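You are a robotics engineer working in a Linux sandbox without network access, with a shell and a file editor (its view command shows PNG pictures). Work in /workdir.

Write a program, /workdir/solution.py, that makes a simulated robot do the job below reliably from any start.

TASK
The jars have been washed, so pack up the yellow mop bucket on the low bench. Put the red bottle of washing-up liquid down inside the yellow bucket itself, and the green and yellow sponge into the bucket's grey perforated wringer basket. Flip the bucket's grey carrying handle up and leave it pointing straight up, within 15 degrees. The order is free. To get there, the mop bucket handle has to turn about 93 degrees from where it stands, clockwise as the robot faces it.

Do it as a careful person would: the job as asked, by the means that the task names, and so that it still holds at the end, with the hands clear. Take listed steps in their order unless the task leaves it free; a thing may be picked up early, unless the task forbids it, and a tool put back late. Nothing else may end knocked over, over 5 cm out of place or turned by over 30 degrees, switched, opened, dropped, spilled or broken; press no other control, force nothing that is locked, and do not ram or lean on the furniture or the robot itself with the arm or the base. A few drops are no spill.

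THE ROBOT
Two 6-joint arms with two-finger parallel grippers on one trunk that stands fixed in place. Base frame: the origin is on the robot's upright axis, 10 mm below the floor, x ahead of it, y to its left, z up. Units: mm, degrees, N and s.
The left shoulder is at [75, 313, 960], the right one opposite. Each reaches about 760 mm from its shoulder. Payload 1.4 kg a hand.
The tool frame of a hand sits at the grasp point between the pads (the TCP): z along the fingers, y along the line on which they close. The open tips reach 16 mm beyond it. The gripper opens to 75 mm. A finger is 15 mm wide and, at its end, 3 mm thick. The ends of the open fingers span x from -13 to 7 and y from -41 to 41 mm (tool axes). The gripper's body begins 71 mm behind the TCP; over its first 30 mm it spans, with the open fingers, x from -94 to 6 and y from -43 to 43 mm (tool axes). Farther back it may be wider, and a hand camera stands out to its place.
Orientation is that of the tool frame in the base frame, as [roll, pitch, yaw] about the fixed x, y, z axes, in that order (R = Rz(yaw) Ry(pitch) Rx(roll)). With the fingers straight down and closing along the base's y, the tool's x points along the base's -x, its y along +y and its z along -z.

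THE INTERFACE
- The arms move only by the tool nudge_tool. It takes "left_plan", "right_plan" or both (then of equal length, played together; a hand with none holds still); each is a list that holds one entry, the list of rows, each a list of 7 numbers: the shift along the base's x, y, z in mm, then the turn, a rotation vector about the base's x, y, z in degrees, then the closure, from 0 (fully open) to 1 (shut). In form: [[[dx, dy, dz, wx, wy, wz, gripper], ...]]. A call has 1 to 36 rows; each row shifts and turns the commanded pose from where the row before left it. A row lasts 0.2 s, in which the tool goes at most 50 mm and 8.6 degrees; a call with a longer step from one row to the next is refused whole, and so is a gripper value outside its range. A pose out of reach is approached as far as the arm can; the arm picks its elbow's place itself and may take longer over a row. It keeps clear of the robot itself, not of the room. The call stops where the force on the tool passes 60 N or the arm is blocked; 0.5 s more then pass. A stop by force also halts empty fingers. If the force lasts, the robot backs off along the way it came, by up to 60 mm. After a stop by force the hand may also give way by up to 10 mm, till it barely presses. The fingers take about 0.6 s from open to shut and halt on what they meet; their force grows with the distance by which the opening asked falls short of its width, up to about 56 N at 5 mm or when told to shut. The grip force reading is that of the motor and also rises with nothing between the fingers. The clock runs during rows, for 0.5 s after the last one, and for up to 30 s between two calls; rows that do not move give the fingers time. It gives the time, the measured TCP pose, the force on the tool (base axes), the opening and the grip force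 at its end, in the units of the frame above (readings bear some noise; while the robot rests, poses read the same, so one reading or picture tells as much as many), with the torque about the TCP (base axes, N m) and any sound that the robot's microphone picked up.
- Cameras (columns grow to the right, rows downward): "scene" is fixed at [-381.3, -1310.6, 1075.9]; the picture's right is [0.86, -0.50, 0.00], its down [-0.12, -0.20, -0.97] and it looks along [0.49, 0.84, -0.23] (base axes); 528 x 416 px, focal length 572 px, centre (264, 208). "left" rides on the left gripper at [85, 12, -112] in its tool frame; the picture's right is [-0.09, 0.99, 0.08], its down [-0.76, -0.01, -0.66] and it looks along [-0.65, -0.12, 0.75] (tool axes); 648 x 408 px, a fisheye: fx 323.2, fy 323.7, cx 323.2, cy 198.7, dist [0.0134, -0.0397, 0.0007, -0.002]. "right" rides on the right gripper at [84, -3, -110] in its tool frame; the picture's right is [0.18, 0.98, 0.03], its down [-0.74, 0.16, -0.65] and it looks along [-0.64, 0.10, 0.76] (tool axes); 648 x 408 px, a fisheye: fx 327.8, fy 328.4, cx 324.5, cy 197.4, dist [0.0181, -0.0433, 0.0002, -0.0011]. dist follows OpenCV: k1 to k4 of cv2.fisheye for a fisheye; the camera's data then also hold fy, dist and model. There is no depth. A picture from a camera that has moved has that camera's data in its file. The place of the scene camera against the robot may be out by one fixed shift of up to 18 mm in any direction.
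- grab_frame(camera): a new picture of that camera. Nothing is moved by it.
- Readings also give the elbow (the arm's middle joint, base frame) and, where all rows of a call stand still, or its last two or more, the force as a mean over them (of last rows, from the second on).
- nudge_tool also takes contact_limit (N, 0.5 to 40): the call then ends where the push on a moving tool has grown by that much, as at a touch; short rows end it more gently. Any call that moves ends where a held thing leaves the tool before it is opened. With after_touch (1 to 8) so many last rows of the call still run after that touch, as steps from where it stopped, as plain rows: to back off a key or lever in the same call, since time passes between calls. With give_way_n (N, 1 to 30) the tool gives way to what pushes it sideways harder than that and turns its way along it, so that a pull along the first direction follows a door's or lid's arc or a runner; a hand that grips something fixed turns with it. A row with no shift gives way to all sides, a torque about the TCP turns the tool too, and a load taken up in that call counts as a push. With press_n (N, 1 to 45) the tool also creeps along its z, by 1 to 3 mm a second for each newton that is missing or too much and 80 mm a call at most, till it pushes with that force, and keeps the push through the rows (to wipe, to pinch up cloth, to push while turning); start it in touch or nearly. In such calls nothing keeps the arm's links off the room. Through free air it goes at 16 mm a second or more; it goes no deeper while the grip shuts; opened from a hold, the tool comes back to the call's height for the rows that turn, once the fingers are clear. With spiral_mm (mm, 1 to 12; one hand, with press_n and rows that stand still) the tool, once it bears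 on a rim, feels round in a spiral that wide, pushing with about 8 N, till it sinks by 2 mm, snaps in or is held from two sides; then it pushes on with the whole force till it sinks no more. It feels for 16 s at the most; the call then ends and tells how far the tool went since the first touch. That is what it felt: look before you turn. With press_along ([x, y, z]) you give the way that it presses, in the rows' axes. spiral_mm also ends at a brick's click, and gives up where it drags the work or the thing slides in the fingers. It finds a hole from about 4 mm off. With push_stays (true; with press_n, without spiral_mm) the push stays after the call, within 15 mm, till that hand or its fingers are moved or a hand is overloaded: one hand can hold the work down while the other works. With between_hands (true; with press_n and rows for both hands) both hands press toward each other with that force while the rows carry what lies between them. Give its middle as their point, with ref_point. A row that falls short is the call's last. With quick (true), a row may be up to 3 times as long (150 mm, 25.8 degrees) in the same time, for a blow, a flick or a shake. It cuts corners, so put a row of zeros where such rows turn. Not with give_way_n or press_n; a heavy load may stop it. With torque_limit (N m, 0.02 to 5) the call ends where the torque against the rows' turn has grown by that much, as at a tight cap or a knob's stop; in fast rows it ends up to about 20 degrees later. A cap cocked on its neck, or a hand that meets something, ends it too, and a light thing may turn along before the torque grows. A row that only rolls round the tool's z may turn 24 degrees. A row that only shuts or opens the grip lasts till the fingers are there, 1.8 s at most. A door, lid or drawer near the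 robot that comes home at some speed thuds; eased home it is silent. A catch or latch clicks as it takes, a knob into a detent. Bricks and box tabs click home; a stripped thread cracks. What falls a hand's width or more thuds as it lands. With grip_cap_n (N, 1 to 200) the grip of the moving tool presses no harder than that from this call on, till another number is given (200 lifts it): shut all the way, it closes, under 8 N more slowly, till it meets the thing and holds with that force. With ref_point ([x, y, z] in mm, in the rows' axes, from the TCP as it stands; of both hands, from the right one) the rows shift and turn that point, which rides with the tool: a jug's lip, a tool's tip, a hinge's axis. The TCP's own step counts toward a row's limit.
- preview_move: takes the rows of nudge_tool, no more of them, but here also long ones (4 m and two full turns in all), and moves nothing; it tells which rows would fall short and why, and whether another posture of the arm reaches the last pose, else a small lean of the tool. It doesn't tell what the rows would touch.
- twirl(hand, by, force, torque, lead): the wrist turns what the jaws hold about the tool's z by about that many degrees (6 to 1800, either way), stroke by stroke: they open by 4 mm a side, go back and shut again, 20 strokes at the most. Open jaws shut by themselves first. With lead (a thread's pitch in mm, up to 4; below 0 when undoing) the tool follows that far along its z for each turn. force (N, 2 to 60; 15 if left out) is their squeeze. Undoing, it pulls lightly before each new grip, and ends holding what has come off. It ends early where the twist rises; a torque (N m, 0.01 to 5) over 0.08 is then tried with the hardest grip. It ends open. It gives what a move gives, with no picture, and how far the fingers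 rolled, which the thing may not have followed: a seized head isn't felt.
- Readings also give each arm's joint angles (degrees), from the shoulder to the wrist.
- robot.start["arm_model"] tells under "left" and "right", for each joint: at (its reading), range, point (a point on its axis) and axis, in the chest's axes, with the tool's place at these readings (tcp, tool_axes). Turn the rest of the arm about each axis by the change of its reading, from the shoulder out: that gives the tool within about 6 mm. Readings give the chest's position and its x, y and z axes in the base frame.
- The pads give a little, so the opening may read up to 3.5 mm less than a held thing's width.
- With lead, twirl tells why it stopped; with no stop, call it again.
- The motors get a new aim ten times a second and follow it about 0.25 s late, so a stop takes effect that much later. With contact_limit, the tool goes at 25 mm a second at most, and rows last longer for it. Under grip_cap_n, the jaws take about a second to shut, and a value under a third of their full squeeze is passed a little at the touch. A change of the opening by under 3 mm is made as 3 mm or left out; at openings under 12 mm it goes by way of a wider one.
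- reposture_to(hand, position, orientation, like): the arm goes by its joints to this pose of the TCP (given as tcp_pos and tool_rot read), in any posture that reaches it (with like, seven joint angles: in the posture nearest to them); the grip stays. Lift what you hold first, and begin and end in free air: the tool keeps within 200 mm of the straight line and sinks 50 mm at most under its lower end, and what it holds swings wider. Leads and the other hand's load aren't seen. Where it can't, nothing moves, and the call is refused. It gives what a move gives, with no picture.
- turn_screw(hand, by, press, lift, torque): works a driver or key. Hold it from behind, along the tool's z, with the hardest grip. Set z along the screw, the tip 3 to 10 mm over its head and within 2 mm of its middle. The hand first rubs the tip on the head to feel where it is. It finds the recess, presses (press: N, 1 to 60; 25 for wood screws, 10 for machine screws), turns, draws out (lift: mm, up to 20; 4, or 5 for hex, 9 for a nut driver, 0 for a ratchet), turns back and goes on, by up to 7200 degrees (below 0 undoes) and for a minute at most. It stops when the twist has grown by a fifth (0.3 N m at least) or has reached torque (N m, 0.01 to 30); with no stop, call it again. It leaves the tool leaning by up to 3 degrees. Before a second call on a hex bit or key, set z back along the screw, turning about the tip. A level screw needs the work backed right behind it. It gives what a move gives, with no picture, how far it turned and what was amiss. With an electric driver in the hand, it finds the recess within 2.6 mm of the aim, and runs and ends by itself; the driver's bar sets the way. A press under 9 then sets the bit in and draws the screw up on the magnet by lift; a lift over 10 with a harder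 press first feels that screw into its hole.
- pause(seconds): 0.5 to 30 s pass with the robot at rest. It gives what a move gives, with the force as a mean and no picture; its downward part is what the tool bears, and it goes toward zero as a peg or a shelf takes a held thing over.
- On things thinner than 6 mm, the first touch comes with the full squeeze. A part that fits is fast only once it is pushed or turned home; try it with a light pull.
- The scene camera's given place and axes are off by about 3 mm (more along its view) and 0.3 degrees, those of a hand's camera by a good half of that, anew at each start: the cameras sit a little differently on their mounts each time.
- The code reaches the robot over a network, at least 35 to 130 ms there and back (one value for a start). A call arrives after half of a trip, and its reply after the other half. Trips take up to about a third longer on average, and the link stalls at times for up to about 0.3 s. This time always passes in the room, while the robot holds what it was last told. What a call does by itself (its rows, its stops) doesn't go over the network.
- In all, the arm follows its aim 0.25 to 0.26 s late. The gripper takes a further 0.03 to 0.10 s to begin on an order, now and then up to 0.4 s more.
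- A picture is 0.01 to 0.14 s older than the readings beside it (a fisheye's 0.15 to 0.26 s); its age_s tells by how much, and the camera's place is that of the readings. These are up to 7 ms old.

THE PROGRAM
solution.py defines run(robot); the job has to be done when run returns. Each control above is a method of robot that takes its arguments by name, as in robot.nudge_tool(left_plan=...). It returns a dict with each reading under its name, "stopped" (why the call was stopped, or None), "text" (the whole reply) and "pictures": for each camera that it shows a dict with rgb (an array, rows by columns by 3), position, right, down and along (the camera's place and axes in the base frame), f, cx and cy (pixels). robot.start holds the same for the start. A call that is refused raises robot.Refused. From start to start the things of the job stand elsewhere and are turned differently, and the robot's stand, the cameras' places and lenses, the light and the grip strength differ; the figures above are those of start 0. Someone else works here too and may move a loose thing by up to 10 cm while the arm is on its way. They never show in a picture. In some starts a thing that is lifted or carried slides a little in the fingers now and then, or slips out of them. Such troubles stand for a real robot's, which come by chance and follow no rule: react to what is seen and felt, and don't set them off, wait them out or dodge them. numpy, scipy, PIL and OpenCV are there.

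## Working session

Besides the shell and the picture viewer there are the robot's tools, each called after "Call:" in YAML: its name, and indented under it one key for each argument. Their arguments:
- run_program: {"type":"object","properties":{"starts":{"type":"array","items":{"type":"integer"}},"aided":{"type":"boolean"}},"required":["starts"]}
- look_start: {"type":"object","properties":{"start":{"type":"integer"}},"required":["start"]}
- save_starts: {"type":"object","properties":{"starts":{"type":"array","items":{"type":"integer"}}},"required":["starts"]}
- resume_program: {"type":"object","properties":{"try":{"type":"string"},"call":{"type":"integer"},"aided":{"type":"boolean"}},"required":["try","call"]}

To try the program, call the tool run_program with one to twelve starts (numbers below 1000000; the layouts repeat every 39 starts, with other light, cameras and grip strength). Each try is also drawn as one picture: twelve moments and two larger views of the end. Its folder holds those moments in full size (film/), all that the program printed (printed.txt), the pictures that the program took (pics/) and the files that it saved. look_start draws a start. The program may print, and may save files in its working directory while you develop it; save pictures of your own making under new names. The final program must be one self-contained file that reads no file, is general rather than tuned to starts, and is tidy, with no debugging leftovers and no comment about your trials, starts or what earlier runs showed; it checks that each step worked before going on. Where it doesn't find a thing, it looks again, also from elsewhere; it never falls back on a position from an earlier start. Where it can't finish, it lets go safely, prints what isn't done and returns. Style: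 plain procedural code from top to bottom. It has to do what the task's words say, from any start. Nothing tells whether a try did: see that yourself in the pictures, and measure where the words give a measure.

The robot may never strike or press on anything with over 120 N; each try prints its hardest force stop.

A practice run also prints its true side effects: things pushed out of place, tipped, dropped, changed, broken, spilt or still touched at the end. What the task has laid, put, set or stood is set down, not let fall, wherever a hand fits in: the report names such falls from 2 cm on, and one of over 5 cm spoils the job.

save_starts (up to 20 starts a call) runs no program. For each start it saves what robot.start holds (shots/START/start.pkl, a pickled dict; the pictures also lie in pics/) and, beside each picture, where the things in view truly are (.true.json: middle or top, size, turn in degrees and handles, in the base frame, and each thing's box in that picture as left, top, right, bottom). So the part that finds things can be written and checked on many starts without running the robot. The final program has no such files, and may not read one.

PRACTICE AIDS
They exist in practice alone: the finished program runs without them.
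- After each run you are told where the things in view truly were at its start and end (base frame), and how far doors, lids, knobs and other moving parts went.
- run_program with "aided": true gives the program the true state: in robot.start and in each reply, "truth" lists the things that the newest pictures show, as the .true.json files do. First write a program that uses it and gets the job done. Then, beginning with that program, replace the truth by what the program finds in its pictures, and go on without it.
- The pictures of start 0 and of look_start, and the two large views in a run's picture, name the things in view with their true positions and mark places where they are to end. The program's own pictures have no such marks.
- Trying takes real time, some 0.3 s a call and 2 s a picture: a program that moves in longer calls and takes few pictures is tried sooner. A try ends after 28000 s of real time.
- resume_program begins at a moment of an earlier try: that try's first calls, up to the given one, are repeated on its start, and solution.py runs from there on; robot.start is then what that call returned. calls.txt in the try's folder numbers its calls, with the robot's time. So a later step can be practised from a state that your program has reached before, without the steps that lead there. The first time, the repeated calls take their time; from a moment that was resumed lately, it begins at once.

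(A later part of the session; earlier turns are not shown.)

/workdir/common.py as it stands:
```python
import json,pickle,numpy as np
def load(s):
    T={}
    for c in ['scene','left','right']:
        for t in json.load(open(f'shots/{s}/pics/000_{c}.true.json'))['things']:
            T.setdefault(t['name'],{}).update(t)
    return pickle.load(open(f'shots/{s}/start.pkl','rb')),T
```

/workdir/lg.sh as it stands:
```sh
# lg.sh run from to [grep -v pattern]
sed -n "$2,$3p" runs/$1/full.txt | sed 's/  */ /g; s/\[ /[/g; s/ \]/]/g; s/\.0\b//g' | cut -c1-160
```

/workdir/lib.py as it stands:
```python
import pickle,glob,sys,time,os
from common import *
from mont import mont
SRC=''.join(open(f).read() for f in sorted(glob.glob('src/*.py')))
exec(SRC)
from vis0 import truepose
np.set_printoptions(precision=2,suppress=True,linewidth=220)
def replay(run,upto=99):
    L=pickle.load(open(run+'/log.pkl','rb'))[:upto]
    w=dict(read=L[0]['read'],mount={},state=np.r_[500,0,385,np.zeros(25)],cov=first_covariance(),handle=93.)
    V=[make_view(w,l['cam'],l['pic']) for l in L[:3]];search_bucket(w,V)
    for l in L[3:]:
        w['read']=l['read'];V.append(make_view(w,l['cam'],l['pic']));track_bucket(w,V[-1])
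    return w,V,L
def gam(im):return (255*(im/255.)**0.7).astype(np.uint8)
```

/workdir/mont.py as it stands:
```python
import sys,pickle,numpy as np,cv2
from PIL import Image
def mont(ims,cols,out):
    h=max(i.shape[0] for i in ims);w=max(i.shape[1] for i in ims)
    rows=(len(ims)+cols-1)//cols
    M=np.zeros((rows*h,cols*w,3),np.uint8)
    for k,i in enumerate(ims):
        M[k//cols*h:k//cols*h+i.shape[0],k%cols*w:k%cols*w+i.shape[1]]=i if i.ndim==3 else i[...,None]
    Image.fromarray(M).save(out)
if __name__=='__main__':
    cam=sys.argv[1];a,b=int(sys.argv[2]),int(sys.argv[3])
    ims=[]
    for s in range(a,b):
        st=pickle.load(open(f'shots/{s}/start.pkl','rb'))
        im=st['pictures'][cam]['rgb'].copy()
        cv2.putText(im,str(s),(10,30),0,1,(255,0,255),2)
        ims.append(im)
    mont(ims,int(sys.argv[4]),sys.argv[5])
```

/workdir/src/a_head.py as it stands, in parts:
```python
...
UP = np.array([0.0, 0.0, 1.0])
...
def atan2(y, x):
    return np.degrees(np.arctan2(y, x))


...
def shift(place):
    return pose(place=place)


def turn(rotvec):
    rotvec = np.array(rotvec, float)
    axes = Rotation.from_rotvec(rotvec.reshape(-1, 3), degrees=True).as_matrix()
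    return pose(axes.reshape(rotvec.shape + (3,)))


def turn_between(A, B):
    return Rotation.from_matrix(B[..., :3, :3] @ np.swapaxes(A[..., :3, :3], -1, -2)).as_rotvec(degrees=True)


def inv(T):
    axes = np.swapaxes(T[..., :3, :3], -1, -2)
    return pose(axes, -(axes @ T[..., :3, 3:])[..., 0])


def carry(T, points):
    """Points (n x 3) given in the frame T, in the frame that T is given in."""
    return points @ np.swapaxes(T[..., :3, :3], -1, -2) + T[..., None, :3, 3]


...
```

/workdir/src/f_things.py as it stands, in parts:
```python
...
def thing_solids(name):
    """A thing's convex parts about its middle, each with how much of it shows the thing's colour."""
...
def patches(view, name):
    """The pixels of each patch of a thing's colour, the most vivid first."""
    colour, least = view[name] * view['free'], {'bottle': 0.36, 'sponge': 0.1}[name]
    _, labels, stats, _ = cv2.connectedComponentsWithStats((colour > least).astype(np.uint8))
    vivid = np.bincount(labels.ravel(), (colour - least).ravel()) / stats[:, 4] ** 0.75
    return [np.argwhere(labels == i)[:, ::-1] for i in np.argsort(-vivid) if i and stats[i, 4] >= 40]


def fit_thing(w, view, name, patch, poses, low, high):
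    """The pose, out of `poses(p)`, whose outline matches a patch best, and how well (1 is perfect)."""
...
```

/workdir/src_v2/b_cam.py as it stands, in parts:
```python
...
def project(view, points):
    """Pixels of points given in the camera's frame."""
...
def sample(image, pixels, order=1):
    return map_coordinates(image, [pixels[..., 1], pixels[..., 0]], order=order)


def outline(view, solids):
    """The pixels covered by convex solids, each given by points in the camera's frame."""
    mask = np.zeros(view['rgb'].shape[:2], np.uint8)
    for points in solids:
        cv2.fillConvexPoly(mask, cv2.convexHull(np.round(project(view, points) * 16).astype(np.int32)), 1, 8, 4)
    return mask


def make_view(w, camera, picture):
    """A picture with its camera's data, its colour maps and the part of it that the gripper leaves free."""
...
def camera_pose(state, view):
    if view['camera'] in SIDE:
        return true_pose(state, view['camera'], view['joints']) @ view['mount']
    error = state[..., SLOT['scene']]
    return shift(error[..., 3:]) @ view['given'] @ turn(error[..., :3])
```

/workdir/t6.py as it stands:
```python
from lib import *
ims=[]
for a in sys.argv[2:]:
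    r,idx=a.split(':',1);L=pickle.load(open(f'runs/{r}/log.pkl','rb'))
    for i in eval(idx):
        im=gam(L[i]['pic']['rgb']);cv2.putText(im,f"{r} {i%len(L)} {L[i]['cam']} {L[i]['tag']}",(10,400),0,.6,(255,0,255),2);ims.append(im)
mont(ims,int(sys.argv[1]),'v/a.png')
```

View /workdir/v/a.png

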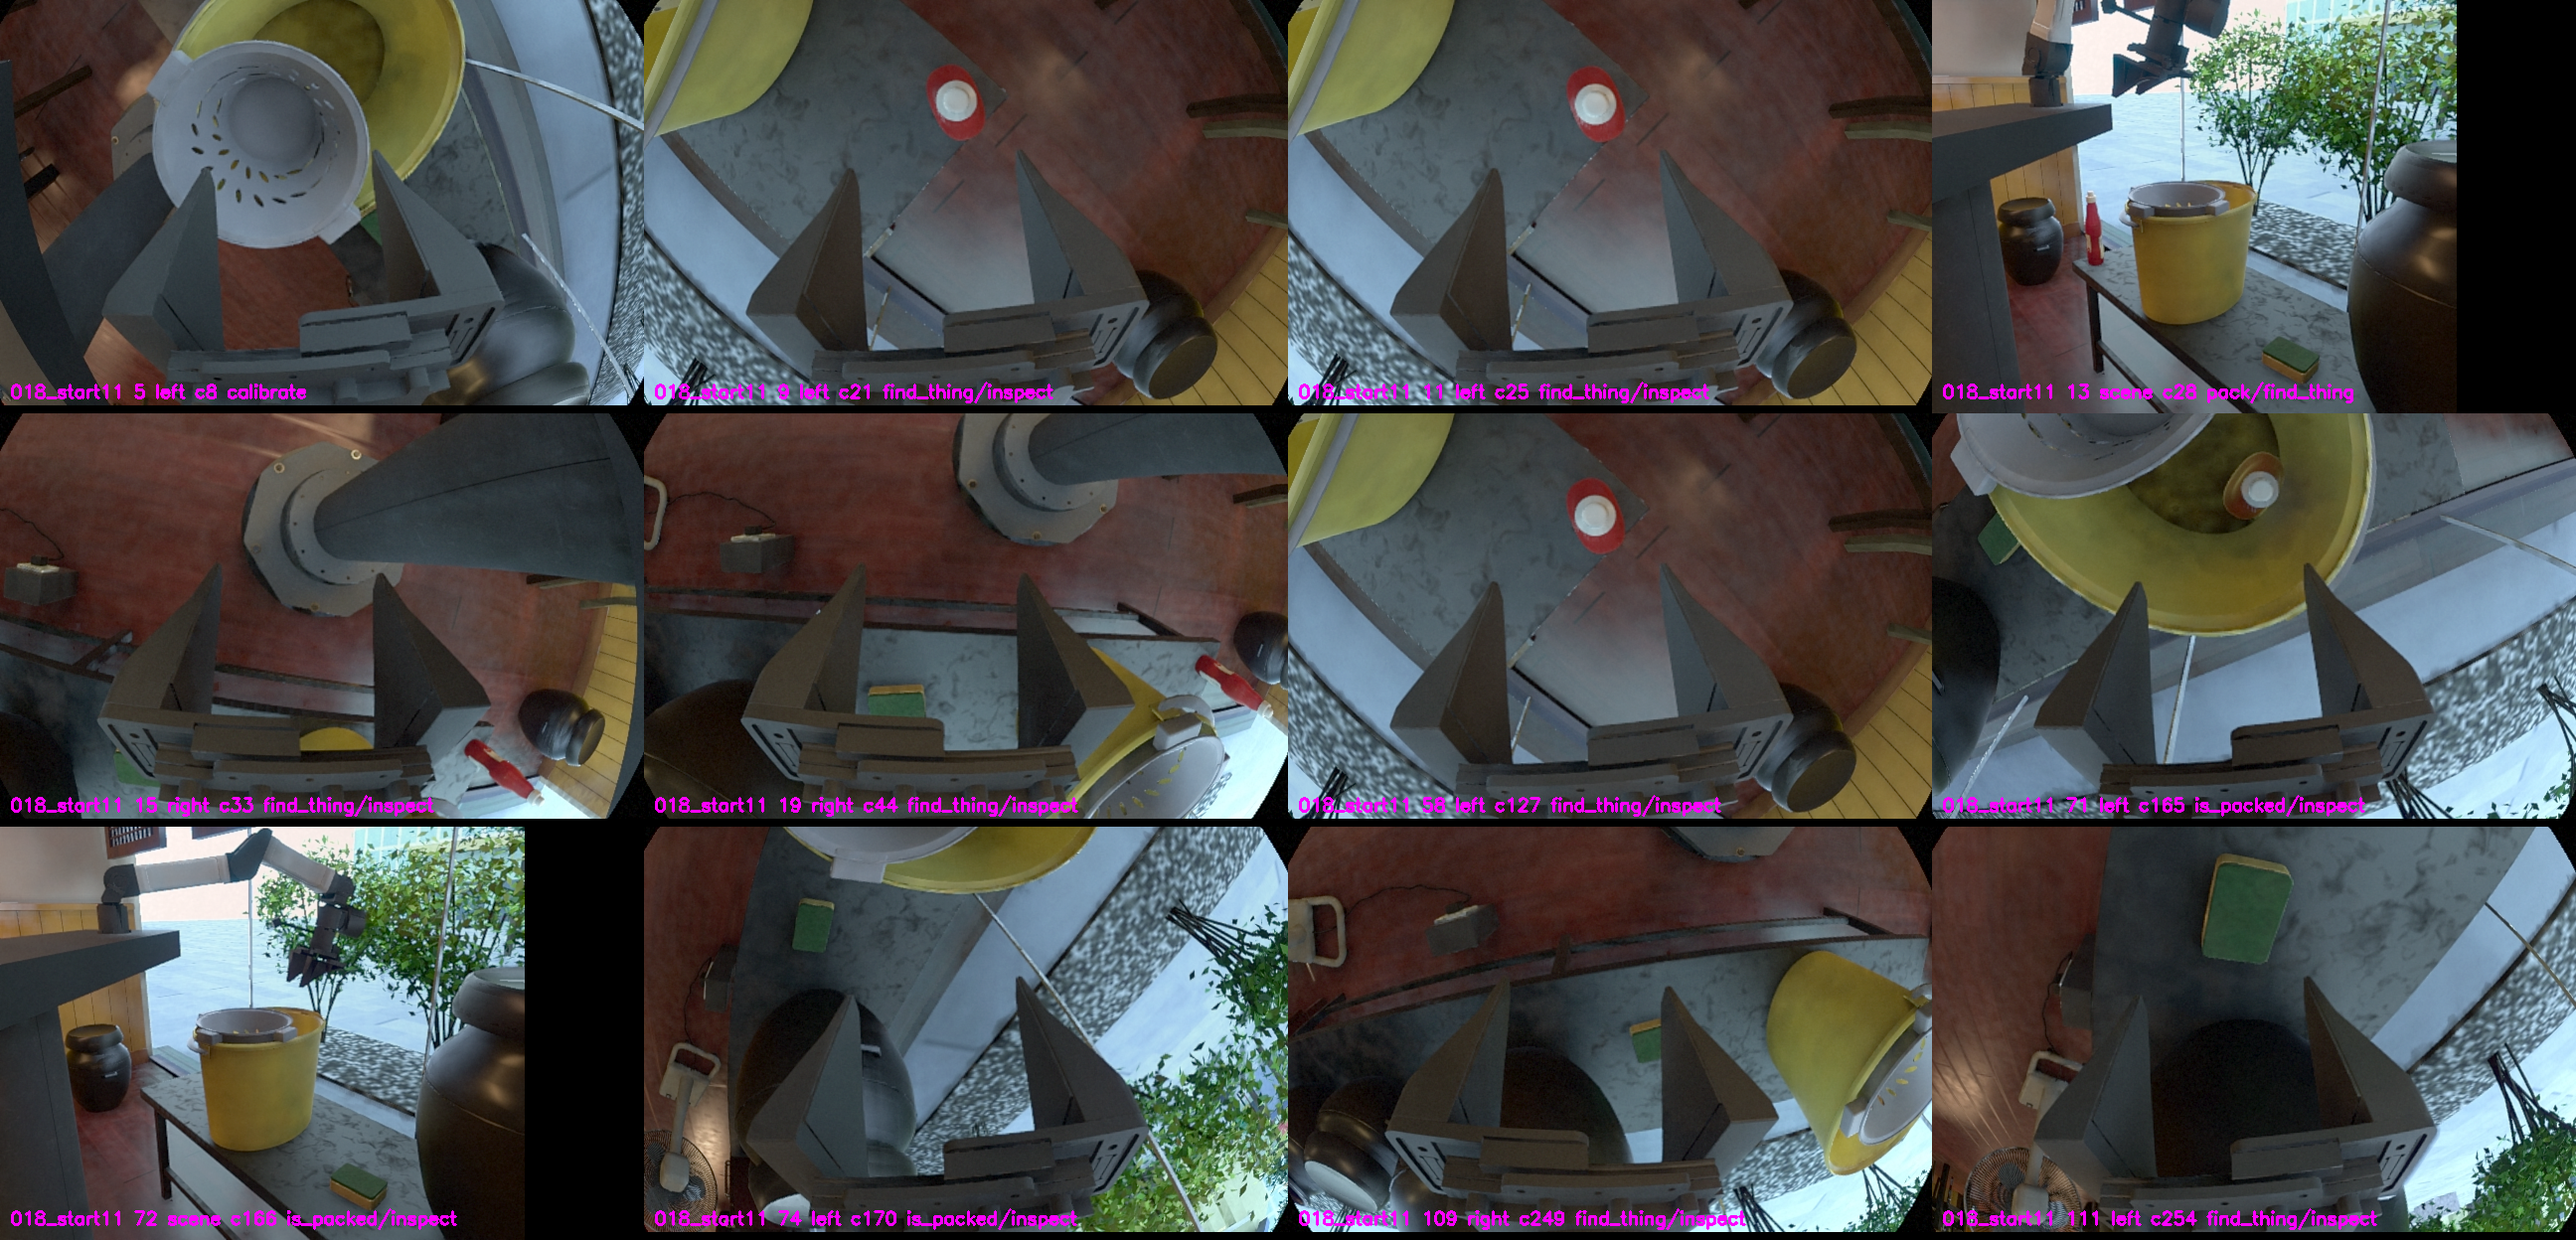

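```bash
cd /workdir && sh lg.sh 018_start22 1 400 | grep -v 'None' | head -75; echo; sh lg.sh 018_start34 1 400 | grep -v 'None' | head -42
```

```text
search 2 True [95.9 117.2 3.6 -0.5] B [0.9 1.2 1.6] [595, 116] 93
[3 c3 t10] jar [544. -498. 388.1] [570, -493, 804]
[5 c8 t25] spot bottle left [-4.3 2.7 2.2] dyaw 11 tilt 0/0 0.58 B [2.1 0.4 0.2] [595, 116] 93
[6 c12 t42] jar [552. -490. 386.9] [570, -493, 804]
[8 c17 t56] spot sponge right [-15.4 8. 2.] dyaw -2 tilt 0/15 0.71 B [2.1 -0.7 -0.] [595, 116] 93
[9 c19 t62] spot sponge right [-5.2 -1.8 2.] dyaw -1 tilt 0/15 0.74 B [2.1 -0.7 -0.] [595, 116] 93
[9 c19 t62] plan sponge right [0. 10.5] q [26. 115. 51. 6. 112. -101.] held [23. -0. 15.]
[9 c19 t62] plan sponge right [0. 4.3] q [25. 113. 55. 3. 110. -103.] held [24. 1. 15.]
[9 c19 t62] plan sponge right [0. 0.] q [24. 112. 56. 3. 108. -104.] held [25. 1. 14.]
[10 c22 t95] push [443.1 116.8 587.] [-65. 0.6 -0.] 5 [-17. -8.4 58.6 0.4 -0.5]
[13 c28 t103] mv push l lag [0.5 -0.5 0.3] w 0 43.5 B [1.8 -0.3 -0.1] [595, 116] 93
[13 c29 t104] mv push l lag [0.2 1.2 -1.8] w 0 42.8 B [1.8 -0.3 -0.1] [595, 116] 93
[13 c30 t109] mv push l lag [19.8 -6.7 5.3] w 0 42.7 B [32.8 -2.3 -0.1] [564, 118] 93
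[13 c31 t111] mv push l lag [19.5 -7.2 4.5] w 0 42.9 B [52.8 -4.3 -0.1] [544, 120] 93
[13 c32 t114] mv push l lag [-0.5 -0. -0.4] w 0 43.6 B [53.8 -4.3 -0.1] [543, 120] 93
[13 c33 t116] mv push l lag [-0.8 1.9 -1.] w 0 43 B [53.8 -4.3 -0.1] [543, 120] 93
SEARCH 15 True [-51.7 4. 0.1 0.4] B [2.1 -0.2 0.] [543, 120] 93
drawn -65 -52 0 B [2.1 -0.2 0.] [543, 120] 93
[16 c40 t138] spot sponge right [-2.2 0.1 2.] dyaw -1 tilt 0/15 0.73 B [2.1 -0.2 0.] [543, 120] 93
[16 c40 t138] plan sponge right [0. 0.] q [25. 113. 55. 4. 109. -104.] held [25. 1. 14.]
[17 c42 t150] refit sponge [-17.4 3.6 0.9] dyaw 1 tilt 0/15 0.98 was [-2.2 0.1 2.] dyaw -1 tilt 0/15 B [2.1 -0.2 0.] [543, 120] 93
[17 c43 t152] mv pick_up r lag [-3.6 -0.5 -2.1] w 74.9 0.1 B [2.1 -0.2 0.] [543, 120] 93
[18 c48 t156] grip pick_up r lag [-4. -2.3 -3.] w 50.9 0 B [2.1 -0.2 0.] [543, 120] 93
[19 c50 t158] grip pick_up r lag [-2.9 -1.7 -2.5] w 74.9 0.1 B [2.1 -0.2 0.] [543, 120] 93
[19 c51 t160] mv pick_up r lag [-2.4 0.5 -2.] w 74.9 0.1 B [2.1 -0.2 0.] [543, 120] 93
Trying again: the fingers did not get round the sponge
[21 c55 t171] spot sponge right [-4.9 -0.6 -0.2] dyaw -1 tilt 90/32 0.48 B [1.1 1.8 -0.2] [543, 120] 93
[22 c57 t176] spot sponge right [4.2 -2.5 -0.2] dyaw -1 tilt 90/32 0.46 B [1.1 1.8 -0.2] [543, 120] 93
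[22 c57 t176] plan sponge right [0. 0.] q [24. 105. 65. 4. 108. -103.] held [20. -0. 26.]
[23 c59 t188] refit sponge [-13.5 2.1 0.8] dyaw -1 tilt 90/32 0.95 was [4.2 -2.5 -0.2] dyaw -1 tilt 90/32 B [1.1 1.8 -0.2] [543, 120] 93
[23 c60 t191] mv pick_up r lag [-0.3 3.1 -1.4] w 74.9 0 B [1.1 1.8 -0.2] [543, 120] 93
[24 c64 t194] grip pick_up r lag [-0.2 0.5 -0.1] w 21.3 5.3 B [1.1 1.8 -0.2] [543, 120] 93
[24 c65 t196] mv pick_up r lag [-0.8 -0.5 -1.3] w 21.3 5 [-12.3 3. 2.] dyaw -1 tilt 90/33 B [1.1 1.8 -0.2] [543, 120] 93
[24 c65 t196] place 0 [-12.4 12.7 0.1 1.6 55.5 11.2 -0.2 0.1] r lag [-0.8 -0.5 -1.3] w 21.3 5 W 0 [-12.3 3. 2.] dyaw -1 tilt 90/33
[26 c69 t209] mv put_in r lag [-0.2 -0. -0.3] w 21.3 5.3 [-12.3 -1.3 6.8] dyaw -26 tilt 80/53 B [0.9 1.4 -0.2] [543, 120] 93
[28 c72 t211] mv put_in r lag [-0.6 0.9 0.6] w 21.3 5.6 [-13.6 -1.5 6.6] dyaw -27 tilt 80/53 B [0.9 1.4 -0.2] [543, 120] 93
[30 c75 t213] mv put_in r lag [-0.8 1. -1.7] w 21.3 5.8 [-6.7 -3.4 8.4] dyaw -27 tilt 80/53 B [0.9 1.4 -0.2] [543, 120] 93
[30 c76 t215] mv set_down r lag [2.8 2.1 7.9] w 21.3 4.9 [-0.4 -5. 8.9] dyaw -29 tilt 80/52 B [0.9 1.4 -0.2] [543, 120] 93
[30 c77 t216] fl set_down r lag [2. 2.1 7.4] w 21.3 5.7 B [0.9 1.4 -0.2] [543, 120] 93
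[31 c79 t218] grip set_down r lag [-0.5 0.2 1.6] w 69.9 0 B [0.9 1.4 -0.2] [543, 120] 93
[32 c81 t221] fl put_in r lag [0.9 -1.6 -4.] w 69.9 0 B [0.9 1.4 -0.2] [543, 120] 93
[33 c84 t225] packed sponge True [42.2 22.2 206.] 47 B [1.8 2.9 -1.] [543, 120] 93
[34 c87 t240] push [354.8 123.5 506.] [70. -0.2 0.] 5 [-14. 49.6 -85.3 0.3 -1.]
[36 c92 t252] mv push l lag [-2.3 -1.3 -3.3] w 0 37.5 B [-0.9 3. -0.9] [543, 120] 93
[36 c93 t254] mv push l lag [-0.8 0.3 -1.6] w 0 37.4 B [-0.9 3. -0.9] [543, 120] 93
[36 c94 t259] mv push l lag [-9.5 -1.4 -3.2] w 0 38.1 B [-43.9 13. -0.9] [586, 110] 93
[36 c95 t260] mv push l lag [-9.2 -2.4 -3.7] w 0 37.3 B [-52.9 15. -0.9] [595, 108] 93
[36 c96 t263] mv push l lag [-1.9 -0.6 -0.2] w 0 38 B [-52.9 15. -0.9] [595, 108] 93
[36 c97 t266] mv push l lag [-0.3 -0.2 1.1] w 0 38.2 B [-52.9 15. -0.9] [595, 108] 93
SEARCH 38 True [88.8 -50.7 0.5 39.] B [-0.1 1.3 -0.4] [631, 71] 93
drawn 70 34 39 B [-0.1 1.3 -0.4] [631, 71] 93
[39 c103 t277] push [778.4 192.1 506.6] [-40.6 -32.9 -0.] 766 [11.1 55.9 -78.9 1. 0.2]
Trying again: there is no room for a push
[40 c105 t278] push [778.2 192.3 506.6] [-40.6 -32.9 -0.] 760 [11.1 55.8 -79.5 0.6 0.4]
Trying again: there is no room for a push
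[42 c109 t287] spot bottle left [-1.7 2.3 1.6] dyaw 10 tilt 0/0 0.64 B [-0.3 1.9 -0.4] [631, 71] 93
[44 c113 t295] spot bottle left [-1.8 3.7 1.9] dyaw 14 tilt 0/0 0.63 B [-0.8 2.1 -0.1] [631, 71] 93
[46 c118 t313] spot bottle right [-2.2 -3.7 2.] dyaw 1 tilt 0/0 0.51 B [-2. 3. 0.] [631, 71] 93
[49 c124 t329] spot bottle scene [-11.5 19.4 1.9] dyaw -14 tilt 0/0 0.5 B [-1.4 2.4 -0.1] [631, 71] 93
[52 c130 t347] spot bottle scene [-11.6 19.5 2.] dyaw -12 tilt 0/0 0.5 B [-1.2 2.4 0.] [631, 71] 93
[54 c135 t368] spot bottle left [-3.4 2.5 1.7] dyaw -2 tilt 0/0 0.57 B [-0.3 2.1 -0.3] [631, 71] 93
Trying again: the bottle is not to be seen on the bench
[57 c141 t378] spot bottle left [-2.8 2.1 1.6] dyaw 11 tilt 0/0 0.63 B [-0.2 2. -0.4] [631, 71] 93
[59 c145 t386] spot bottle left [-2.4 2.4 1.6] dyaw 14 tilt 0/0 0.63 B [-1. 2.1 -0.4] [631, 71] 93
[61 c150 t403] spot bottle right [-3.4 -2.4 1.7] dyaw 7 tilt 0/0 0.51 B [-1.7 2.1 -0.3] [631, 71] 93
[64 c156 t420] spot bottle scene [-10.8 19.5 1.7] dyaw -14 tilt 0/0 0.5 B [-0.9 2.2 -0.3] [631, 71] 93
[67 c162 t438] spot bottle scene [-10.7 19.6 1.8] dyaw -13 tilt 0/0 0.5 B [-0.4 2.4 -0.2] [631, 71] 93
[69 c167 t458] spot bottle left [-4. 2.5 1.7] dyaw -1 tilt 0/0 0.58 B [-0.1 2.4 -0.3] [631, 71] 93
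Trying again: the bottle is not to be seen on the bench
[72 c173 t469] spot bottle left [-2.2 2.9 1.6] dyaw 10 tilt 0/0 0.64 B [-0.1 2.3 -0.4] [631, 71] 93
[74 c177 t477] spot bottle left [-2.2 3.1 1.7] dyaw 14 tilt 0/0 0.64 B [-0.6 2.3 -0.3] [631, 71] 93
[76 c182 t494] spot bottle right [-3.6 -2.9 1.7] dyaw 6 tilt 0/0 0.51 B [-1.4 2.6 -0.3] [631, 71] 93
[79 c188 t510] spot bottle scene [-10.9 20. 1.7] dyaw -12 tilt 0/0 0.5 B [-0.4 2.6 -0.3] [631, 71] 93
[82 c194 t529] spot bottle scene [-10.7 20.1 1.7] dyaw -14 tilt 0/0 0.5 B [-0.2 2.6 -0.3] [631, 71] 93
[83 c197 t544] spot bottle left [-2.9 3.6 1.7] dyaw -8 tilt 0/0 0.12 B [-0.3 2.7 -0.3] [631, 71] 93

search 2 True [55. 71.4 3.5 74.2] B [1. -3.6 -1.5] [554, 75] 93
[3 c3 t8] jar [496. -458. 388.] [499, -450, 807]
[5 c8 t23] spot bottle left [-7.8 -2.6 0.7] dyaw 11 tilt 0/0 0.58 B [-0.8 -2.5 -2.3] [554, 75] 93
[6 c11 t38] jar [472. -442. 388.] [499, -450, 807]
[8 c16 t52] spot sponge right [-6.8 -5.6 1.6] dyaw 1 tilt 0/16 0.71 B [-0.1 0. -1.4] [554, 75] 93
[9 c18 t59] spot sponge right [-2.6 -2. 1.6] dyaw 0 tilt 0/16 0.75 B [-0.1 0. -1.4] [554, 75] 93
[9 c18 t59] plan sponge right [0. 10.1] q [15. 108. 62. -13. 79. -19.] held [0. 0. 3.]
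[9 c18 t59] plan sponge right [0. 0.] q [15. 107. 80. -44. 82. -18.] held [-13. 3. 17.]
[10 c20 t76] push [511.3 -72.9 588.6] [-12.5 -43.2 -0.] 10 [-26.8 8.9 23.2 0.5 -0.6]
[12 c25 t83] mv push r lag [0.2 0.6 0.] w 0 39.6 B [0.1 -0. -1.1] [554, 75] 93
[12 c26 t84] mv push r lag [6. 2.3 9.5] w 0 39.3 B [0.1 -0. -1.1] [554, 75] 93
[12 c27 t87] mv push r lag [10.7 16.1 6.8] w 0 39.2 B [6.1 15. -1.1] [548, 60] 93
[12 c28 t89] mv push r lag [12. 16.3 7.4] w 0 38.9 B [13.1 31. -1.1] [541, 44] 93
[12 c29 t92] mv push r lag [-1.3 -1.8 -1.2] w 0 38.5 B [13.1 32. -1.1] [541, 43] 93
[12 c30 t95] mv push r lag [-1.9 -0.9 -1.6] w 0 39.2 B [13.1 32. -1.1] [541, 43] 93
SEARCH 14 True [-13.4 -32.8 -0.2 1.] B [-0.3 -0.8 -1.4] [541, 43] 93
drawn -45 -35 75 B [-0.3 -0.8 -1.4] [541, 43] 93
[15 c36 t105] spot sponge right [-2.6 -3.4 1.6] dyaw 2 tilt 0/16 0.74 B [-0.2 -0.9 -1.4] [541, 43] 93
[15 c36 t105] plan sponge right [0. 0.] q [15. 106. 81. -44. 81. -23.] held [-12. 3. 18.]
[16 c38 t116] refit sponge [-4.6 -4.1 -1.1] dyaw 2 tilt 0/16 0.91 was [-2.6 -3.4 1.6] dyaw 2 tilt 0/16 B [-0.2 -0.9 -1.4] [541, 43] 93
[16 c39 t118] mv pick_up r lag [-0.1 -0.7 0.2] w 75 0 B [-0.2 -0.9 -1.4] [541, 43] 93
[17 c41 t119] grip pick_up r lag [0.8 -0.5 0.2] w 51.8 4.3 B [-0.2 -0.9 -1.4] [541, 43] 93
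[17 c42 t121] mv pick_up r lag [-3.5 -1.8 -0.9] w 51.8 4.1 [-5.9 -1.2 0.5] dyaw 0 tilt 1/18 B [-0.2 -0.9 -1.4] [541, 43] 93
[17 c42 t121] place 0 [34.6 -0.4 0. 3.2 40.1 -86.3 -0. 0.] r lag [-3.5 -1.8 -0.9] w 51.8 4.1 W 0 [-5.9 -1.2 0.5] dyaw 0 tilt 1/18
[19 c48 t136] mv put_in r lag [-0.5 -0.9 0.1] w 51.8 4.2 [-2.4 -8. 5.1] dyaw 1 tilt 41/41 B [0.4 -0.1 -1.8] [541, 43] 93
[21 c51 t138] mv put_in r lag [-0.6 -0.5 -0.1] w 51.8 3.7 [-3.7 -7.5 5.] dyaw 1 tilt 41/42 B [0.4 -0.2 -1.8] [541, 43] 93
[23 c54 t140] mv put_in r lag [0.2 -2. 2.1] w 51.8 4.9 [-2.6 -7.8 2.1] dyaw -4 tilt 41/39 B [0.4 -0.1 -1.8] [541, 43] 93
[23 c56 t144] mv set_down r lag [11.3 7.3 16.] w 51.5 3.9 [-0.3 -6.3 -0.7] dyaw -5 tilt 42/37 B [0.4 -0.1 -1.8] [541, 43] 93
[23 c57 t146] fl set_down r lag [0. 0.4 3.] w 51.8 4.2 B [0.4 -0.1 -1.8] [541, 43] 93
[24 c59 t146] grip set_down r lag [5.9 2.7 12.7] w 69.7 0.6 B [1.4 -0.1 -1.8] [540, 43] 93
[25 c61 t150] fl put_in r lag [-0.7 -3.4 -3.5] w 69.7 0.2 B [1.4 -0.1 -1.8] [540, 43] 93
[25 c62 t151] mv rise r lag [-2.1 -3.6 -7.7] w 69.7 0.1 B [1.4 -0.1 -1.8] [540, 43] 93
[28 c70 t178] packed sponge True [69.9 0.6 174.8] 16 B [0.8 -1.8 -1.8] [540, 43] 93
[29 c73 t190] push [492.6 -142.6 508.2] [13.5 51.5 0.] 5 [-0.8 62.8 20.9 0.1 -0.3]
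[31 c78 t202] mv push r lag [-0.6 -0.3 -1.7] w 0 43.8 B [0.9 -0.9 -1.7] [540, 43] 93
[31 c79 t204] mv push r lag [1.1 -1.5 -1.2] w 0 44.2 B [0.9 -0.9 -1.7] [540, 43] 93
[31 c80 t207] mv push r lag [-1.6 -14.6 -7.1] w 0 43.2 B [-4.1 -15.9 -1.7] [545, 58] 93
[31 c81 t209] mv push r lag [-2.1 -12.9 -7.2] w 0 43.6 B [-8.1 -31.9 -1.7] [549, 74] 93
[31 c82 t212] mv push r lag [-2.8 -0. 0.3] w 0 43.8 B [-8.1 -31.9 -1.7] [549, 74] 93
[31 c83 t215] mv push r lag [-0.6 -0.8 1.6] w 0 43.4 B [-8.1 -31.9 -1.7] [549, 74] 93
SEARCH 33 True [33.2 74.8 -0.1 6.4] B [2.1 -1.1 -1.9] [572, 118] 93
drawn 53 46 82 B [2.1 -1.1 -1.9] [572, 118] 93
```

```bash
cd /workdir && export OMP_NUM_THREADS=1 && python t6.py 4 '018_start22:[17,18,19,41]' '018_start34:[17,22,24,25,26,27]' '018_start22:[43,83]'
```

```text
(no output)
```

View /workdir/v/a.png

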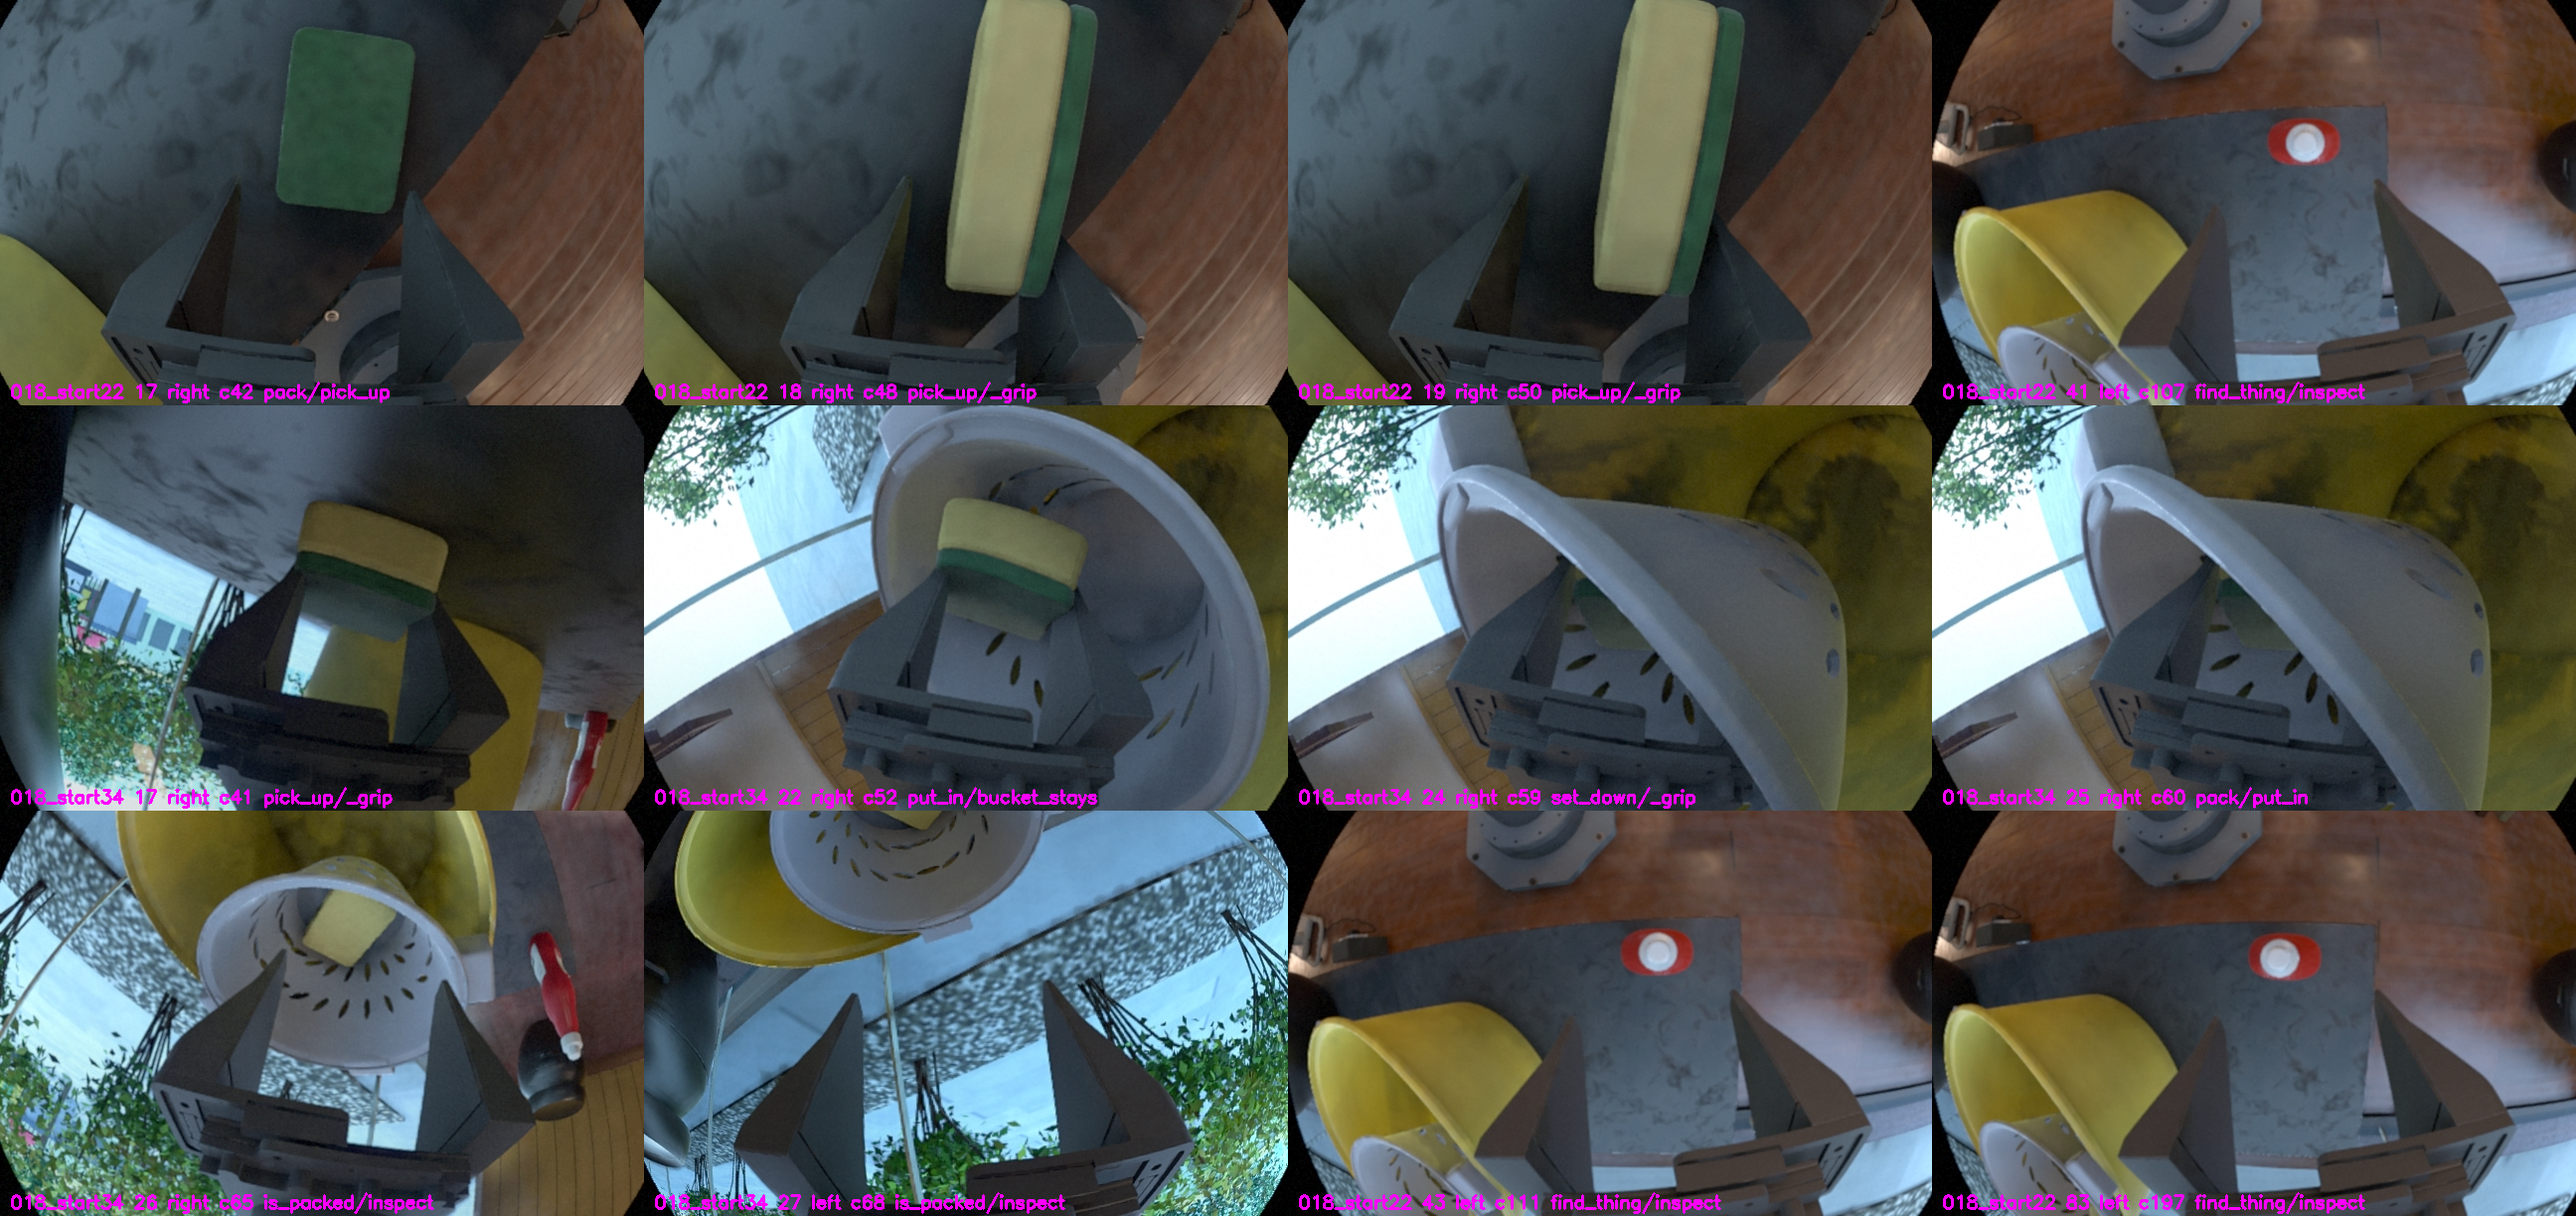

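```bash
cd /workdir && export OMP_NUM_THREADS=1 OPENBLAS_NUM_THREADS=1 && cat >> lib.py <<'E'
_LOG={}
def getlog(run):
    if run not in _LOG: _LOG.clear(); _LOG[run]=pickle.load(open(f'runs/{run}/log.pkl','rb'))
    return _LOG[run]
def wv(l):
    w=dict(l['w'],read=l['read']); return w,make_view(w,l['cam'],l['pic'])
def tpose(l,n):
    t=l['truth'][{'bottle':'washing-up liquid'}.get(n,n)]
    if n=='bottle': return shift(t['centre'])@turn(t['yaw']*UP),t['tilt']
    c=np.array(t['corners'])[:,:2];d=max([c[1]-c[0],c[2]-c[1]],key=np.linalg.norm)
    return shift(t['centre'])@turn(atan2(d[1],d[0])*UP),t['top_z']-t['centre'][2]
def crop(w,v,n,T,size=320,text='',img=None):
    C=inv(camera_pose(w['state'],v))@T
    P=[project(v,carry(C,p)) for _,p in thing_solids(n)]
    A=np.vstack(P);s=size*.7/np.ptp(A,axis=0).max();o=size/2-s*(A.max(0)+A.min(0))/2
    im=cv2.warpAffine(gam(v['rgb']) if img is None else img,np.c_[s*np.eye(2),o],(size,size))
    for p in P: cv2.polylines(im,[cv2.convexHull(np.round(16*(s*p+o)).astype(np.int32))],True,(0,255,255),1,16,4)
    cv2.putText(im,text,(4,size-6),0,.45,(255,0,255),1);return im
E
cat > t24.py <<'E'
from lib import *
ims=[]
for run,idx in (('018_start22',[41,42,83]),('018_start11',[9,58,59]),('018_start0',[19,21,37]),('018_start18',[9,10,3])):
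    L=getlog(run)
    for i in idx:
        w,v=wv(L[i]);T0,_=tpose(L[i],'bottle')
        cov=outline(v,[carry(inv(camera_pose(w['state'],v))@T0,p) for _,p in thing_solids('bottle')])
        patch=max(patches(v,'bottle'),key=lambda px:sample(cov,px,0).sum())
        T,m=fit_thing(w,v,'bottle',patch,lambda p:T0@shift(p*[1,1,0])@turn(p*UP),[-40,-40,-40],[40,40,40])
        ims.append(crop(w,v,'bottle',T,400,f"{run[4:]} {i} m{m:.2f} {(T-T0)[:2,3].round()} {turn_between(T0,T)[2]:.0f}"))
mont(ims,4,'v/a.png')
E
python t24.py
```

```text
Traceback (most recent call last):
  File "/workdir/t24.py", line 8, in <module>
    patch=max(patches(v,'bottle'),key=lambda px:sample(cov,px,0).sum())
ValueError: max() iterable argument is empty
```

View /workdir/v/a.png

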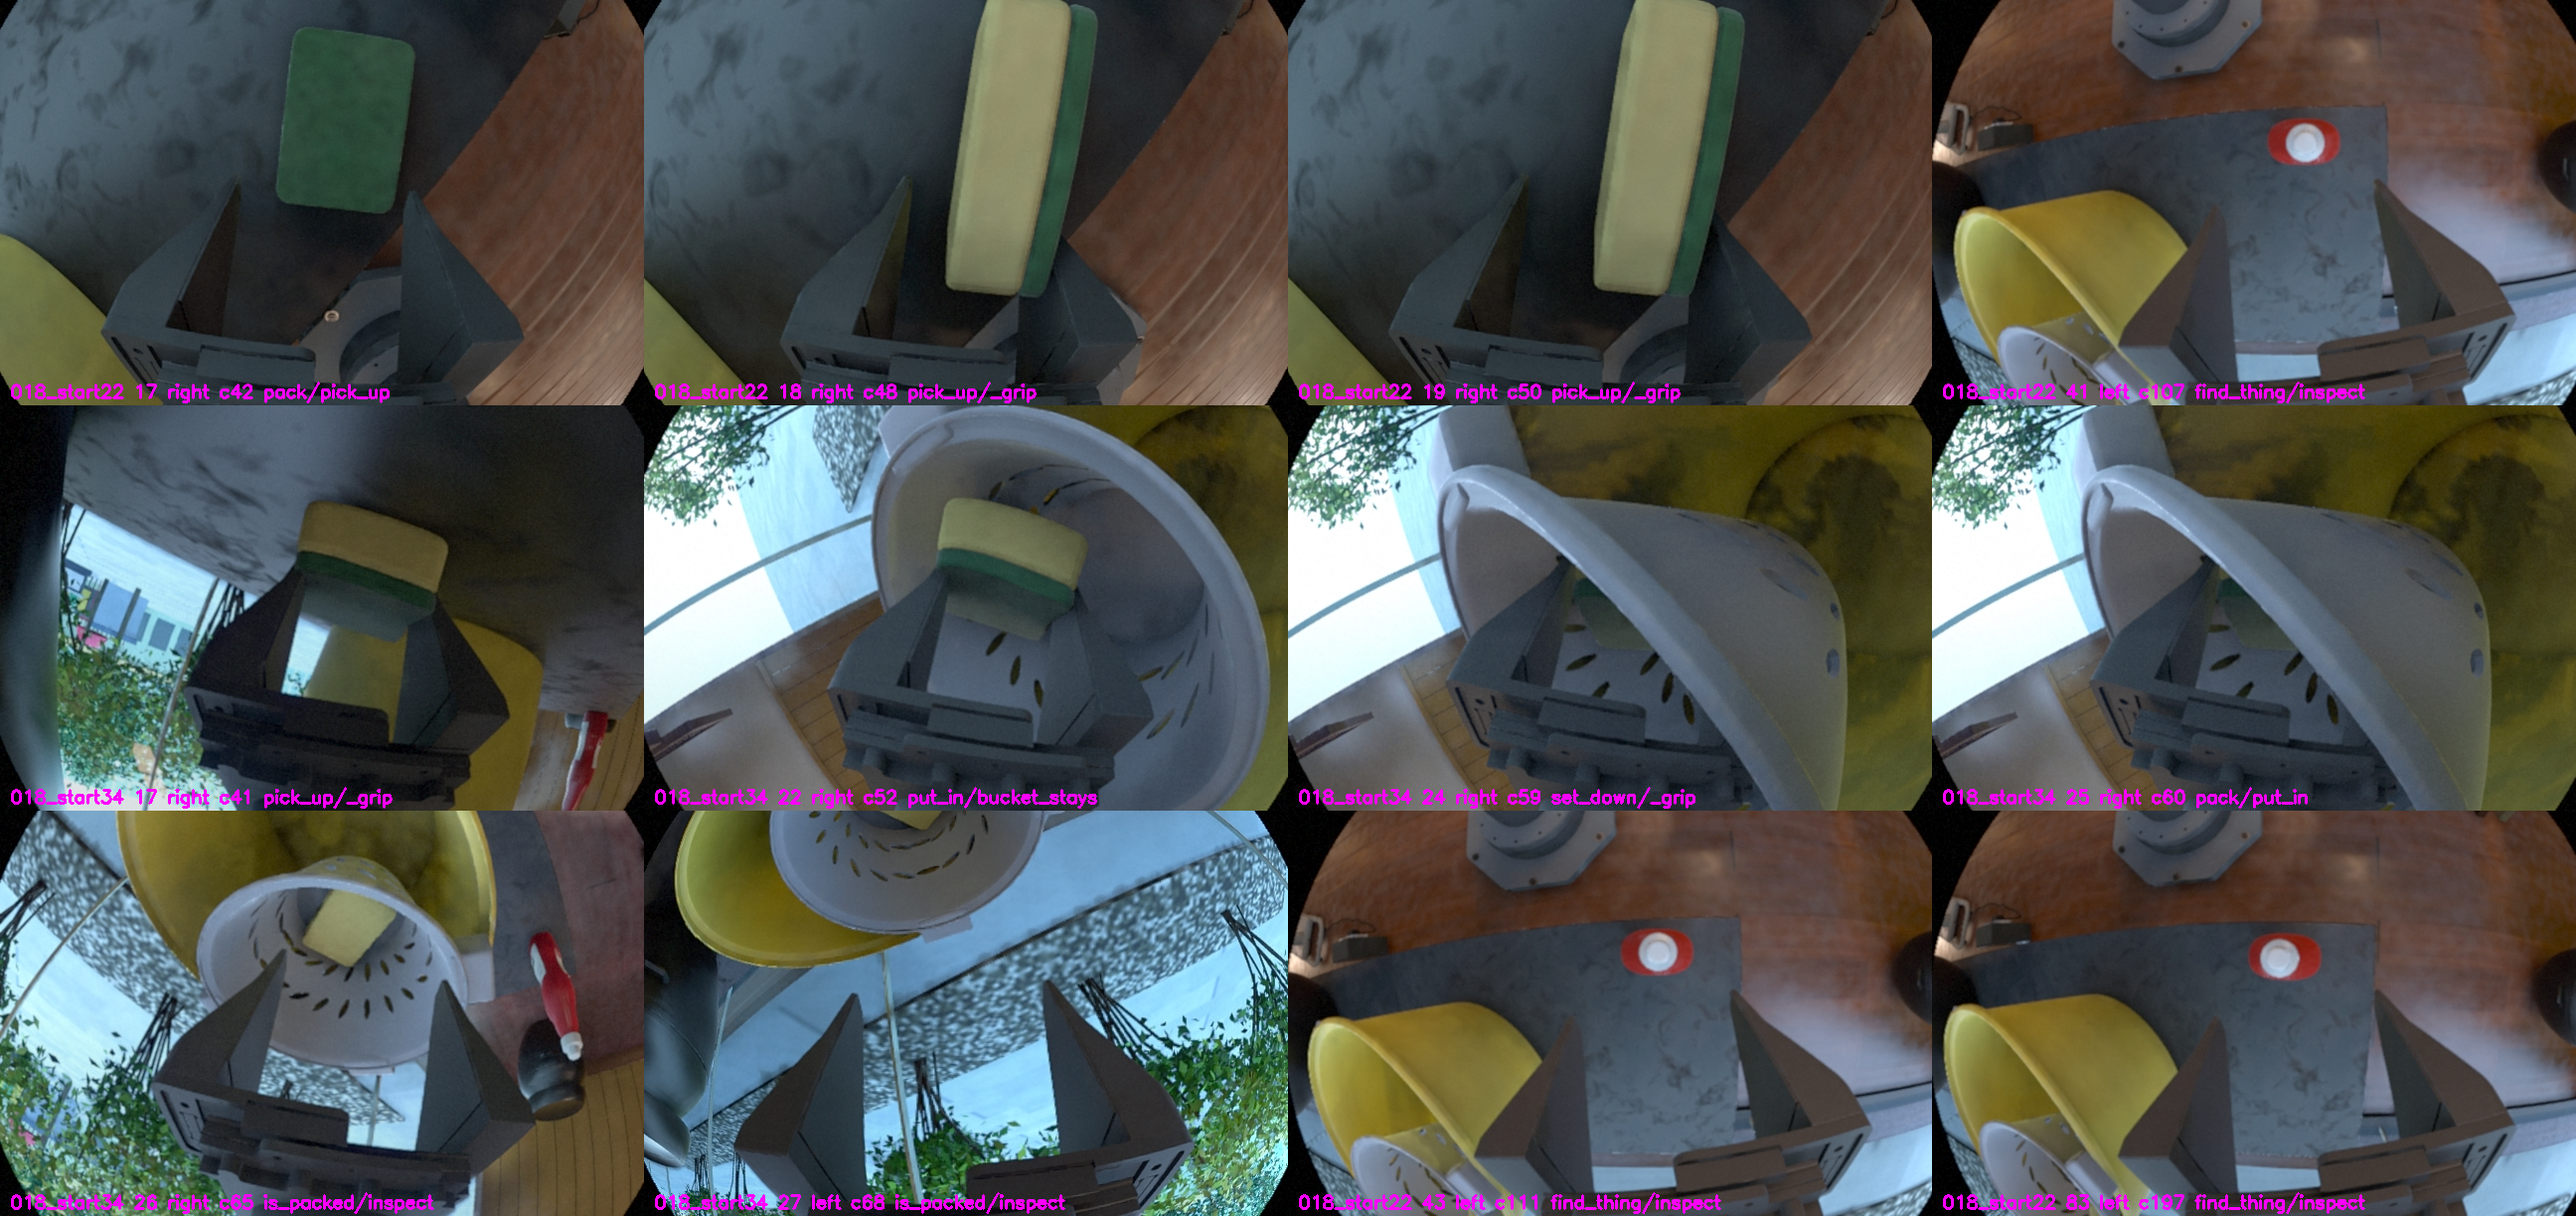

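```bash
cd /workdir && export OMP_NUM_THREADS=1 OPENBLAS_NUM_THREADS=1 && sed -i "s/('018_start18',\[9,10,3\])/('018_start18',[3])/; s/mont(ims,4/mont(ims,5/; s/T,400,/T,320,/" t24.py && python t24.py
```

```text
Traceback (most recent call last):
  File "/workdir/t24.py", line 8, in <module>
    patch=max(patches(v,'bottle'),key=lambda px:sample(cov,px,0).sum())
ValueError: max() iterable argument is empty
```

```bash
cd /workdir && export OMP_NUM_THREADS=1 OPENBLAS_NUM_THREADS=1 && sed -i "s/        patch=max(patches/        print(run,i,[len(p) for p in patches(v,'bottle')][:5],np.percentile(v['bottle'][cov>0],[50,80,95]))\n        if not patches(v,'bottle'): continue\n        patch=max(patches/" t24.py && python t24.py
```

```text
018_start22 41 [1525] [-0.09  0.54  0.64]
018_start22 42 [1284] [0.49 0.65 0.67]
018_start22 83 [1550] [0.13 0.62 0.66]
018_start11 9 [1787] [-0.    0.5   0.57]
018_start11 58 [1803] [0.17 0.56 0.58]
018_start11 59 [9353] [0.59 0.62 0.62]
018_start0 19 [3205] [0.43 0.63 0.65]
018_start0 21 [] [0.13 0.14 0.15]
018_start0 37 [5277, 85, 71] [0.35 0.58 0.61]
018_start18 3 [1102] [0.5  0.62 0.65]
```

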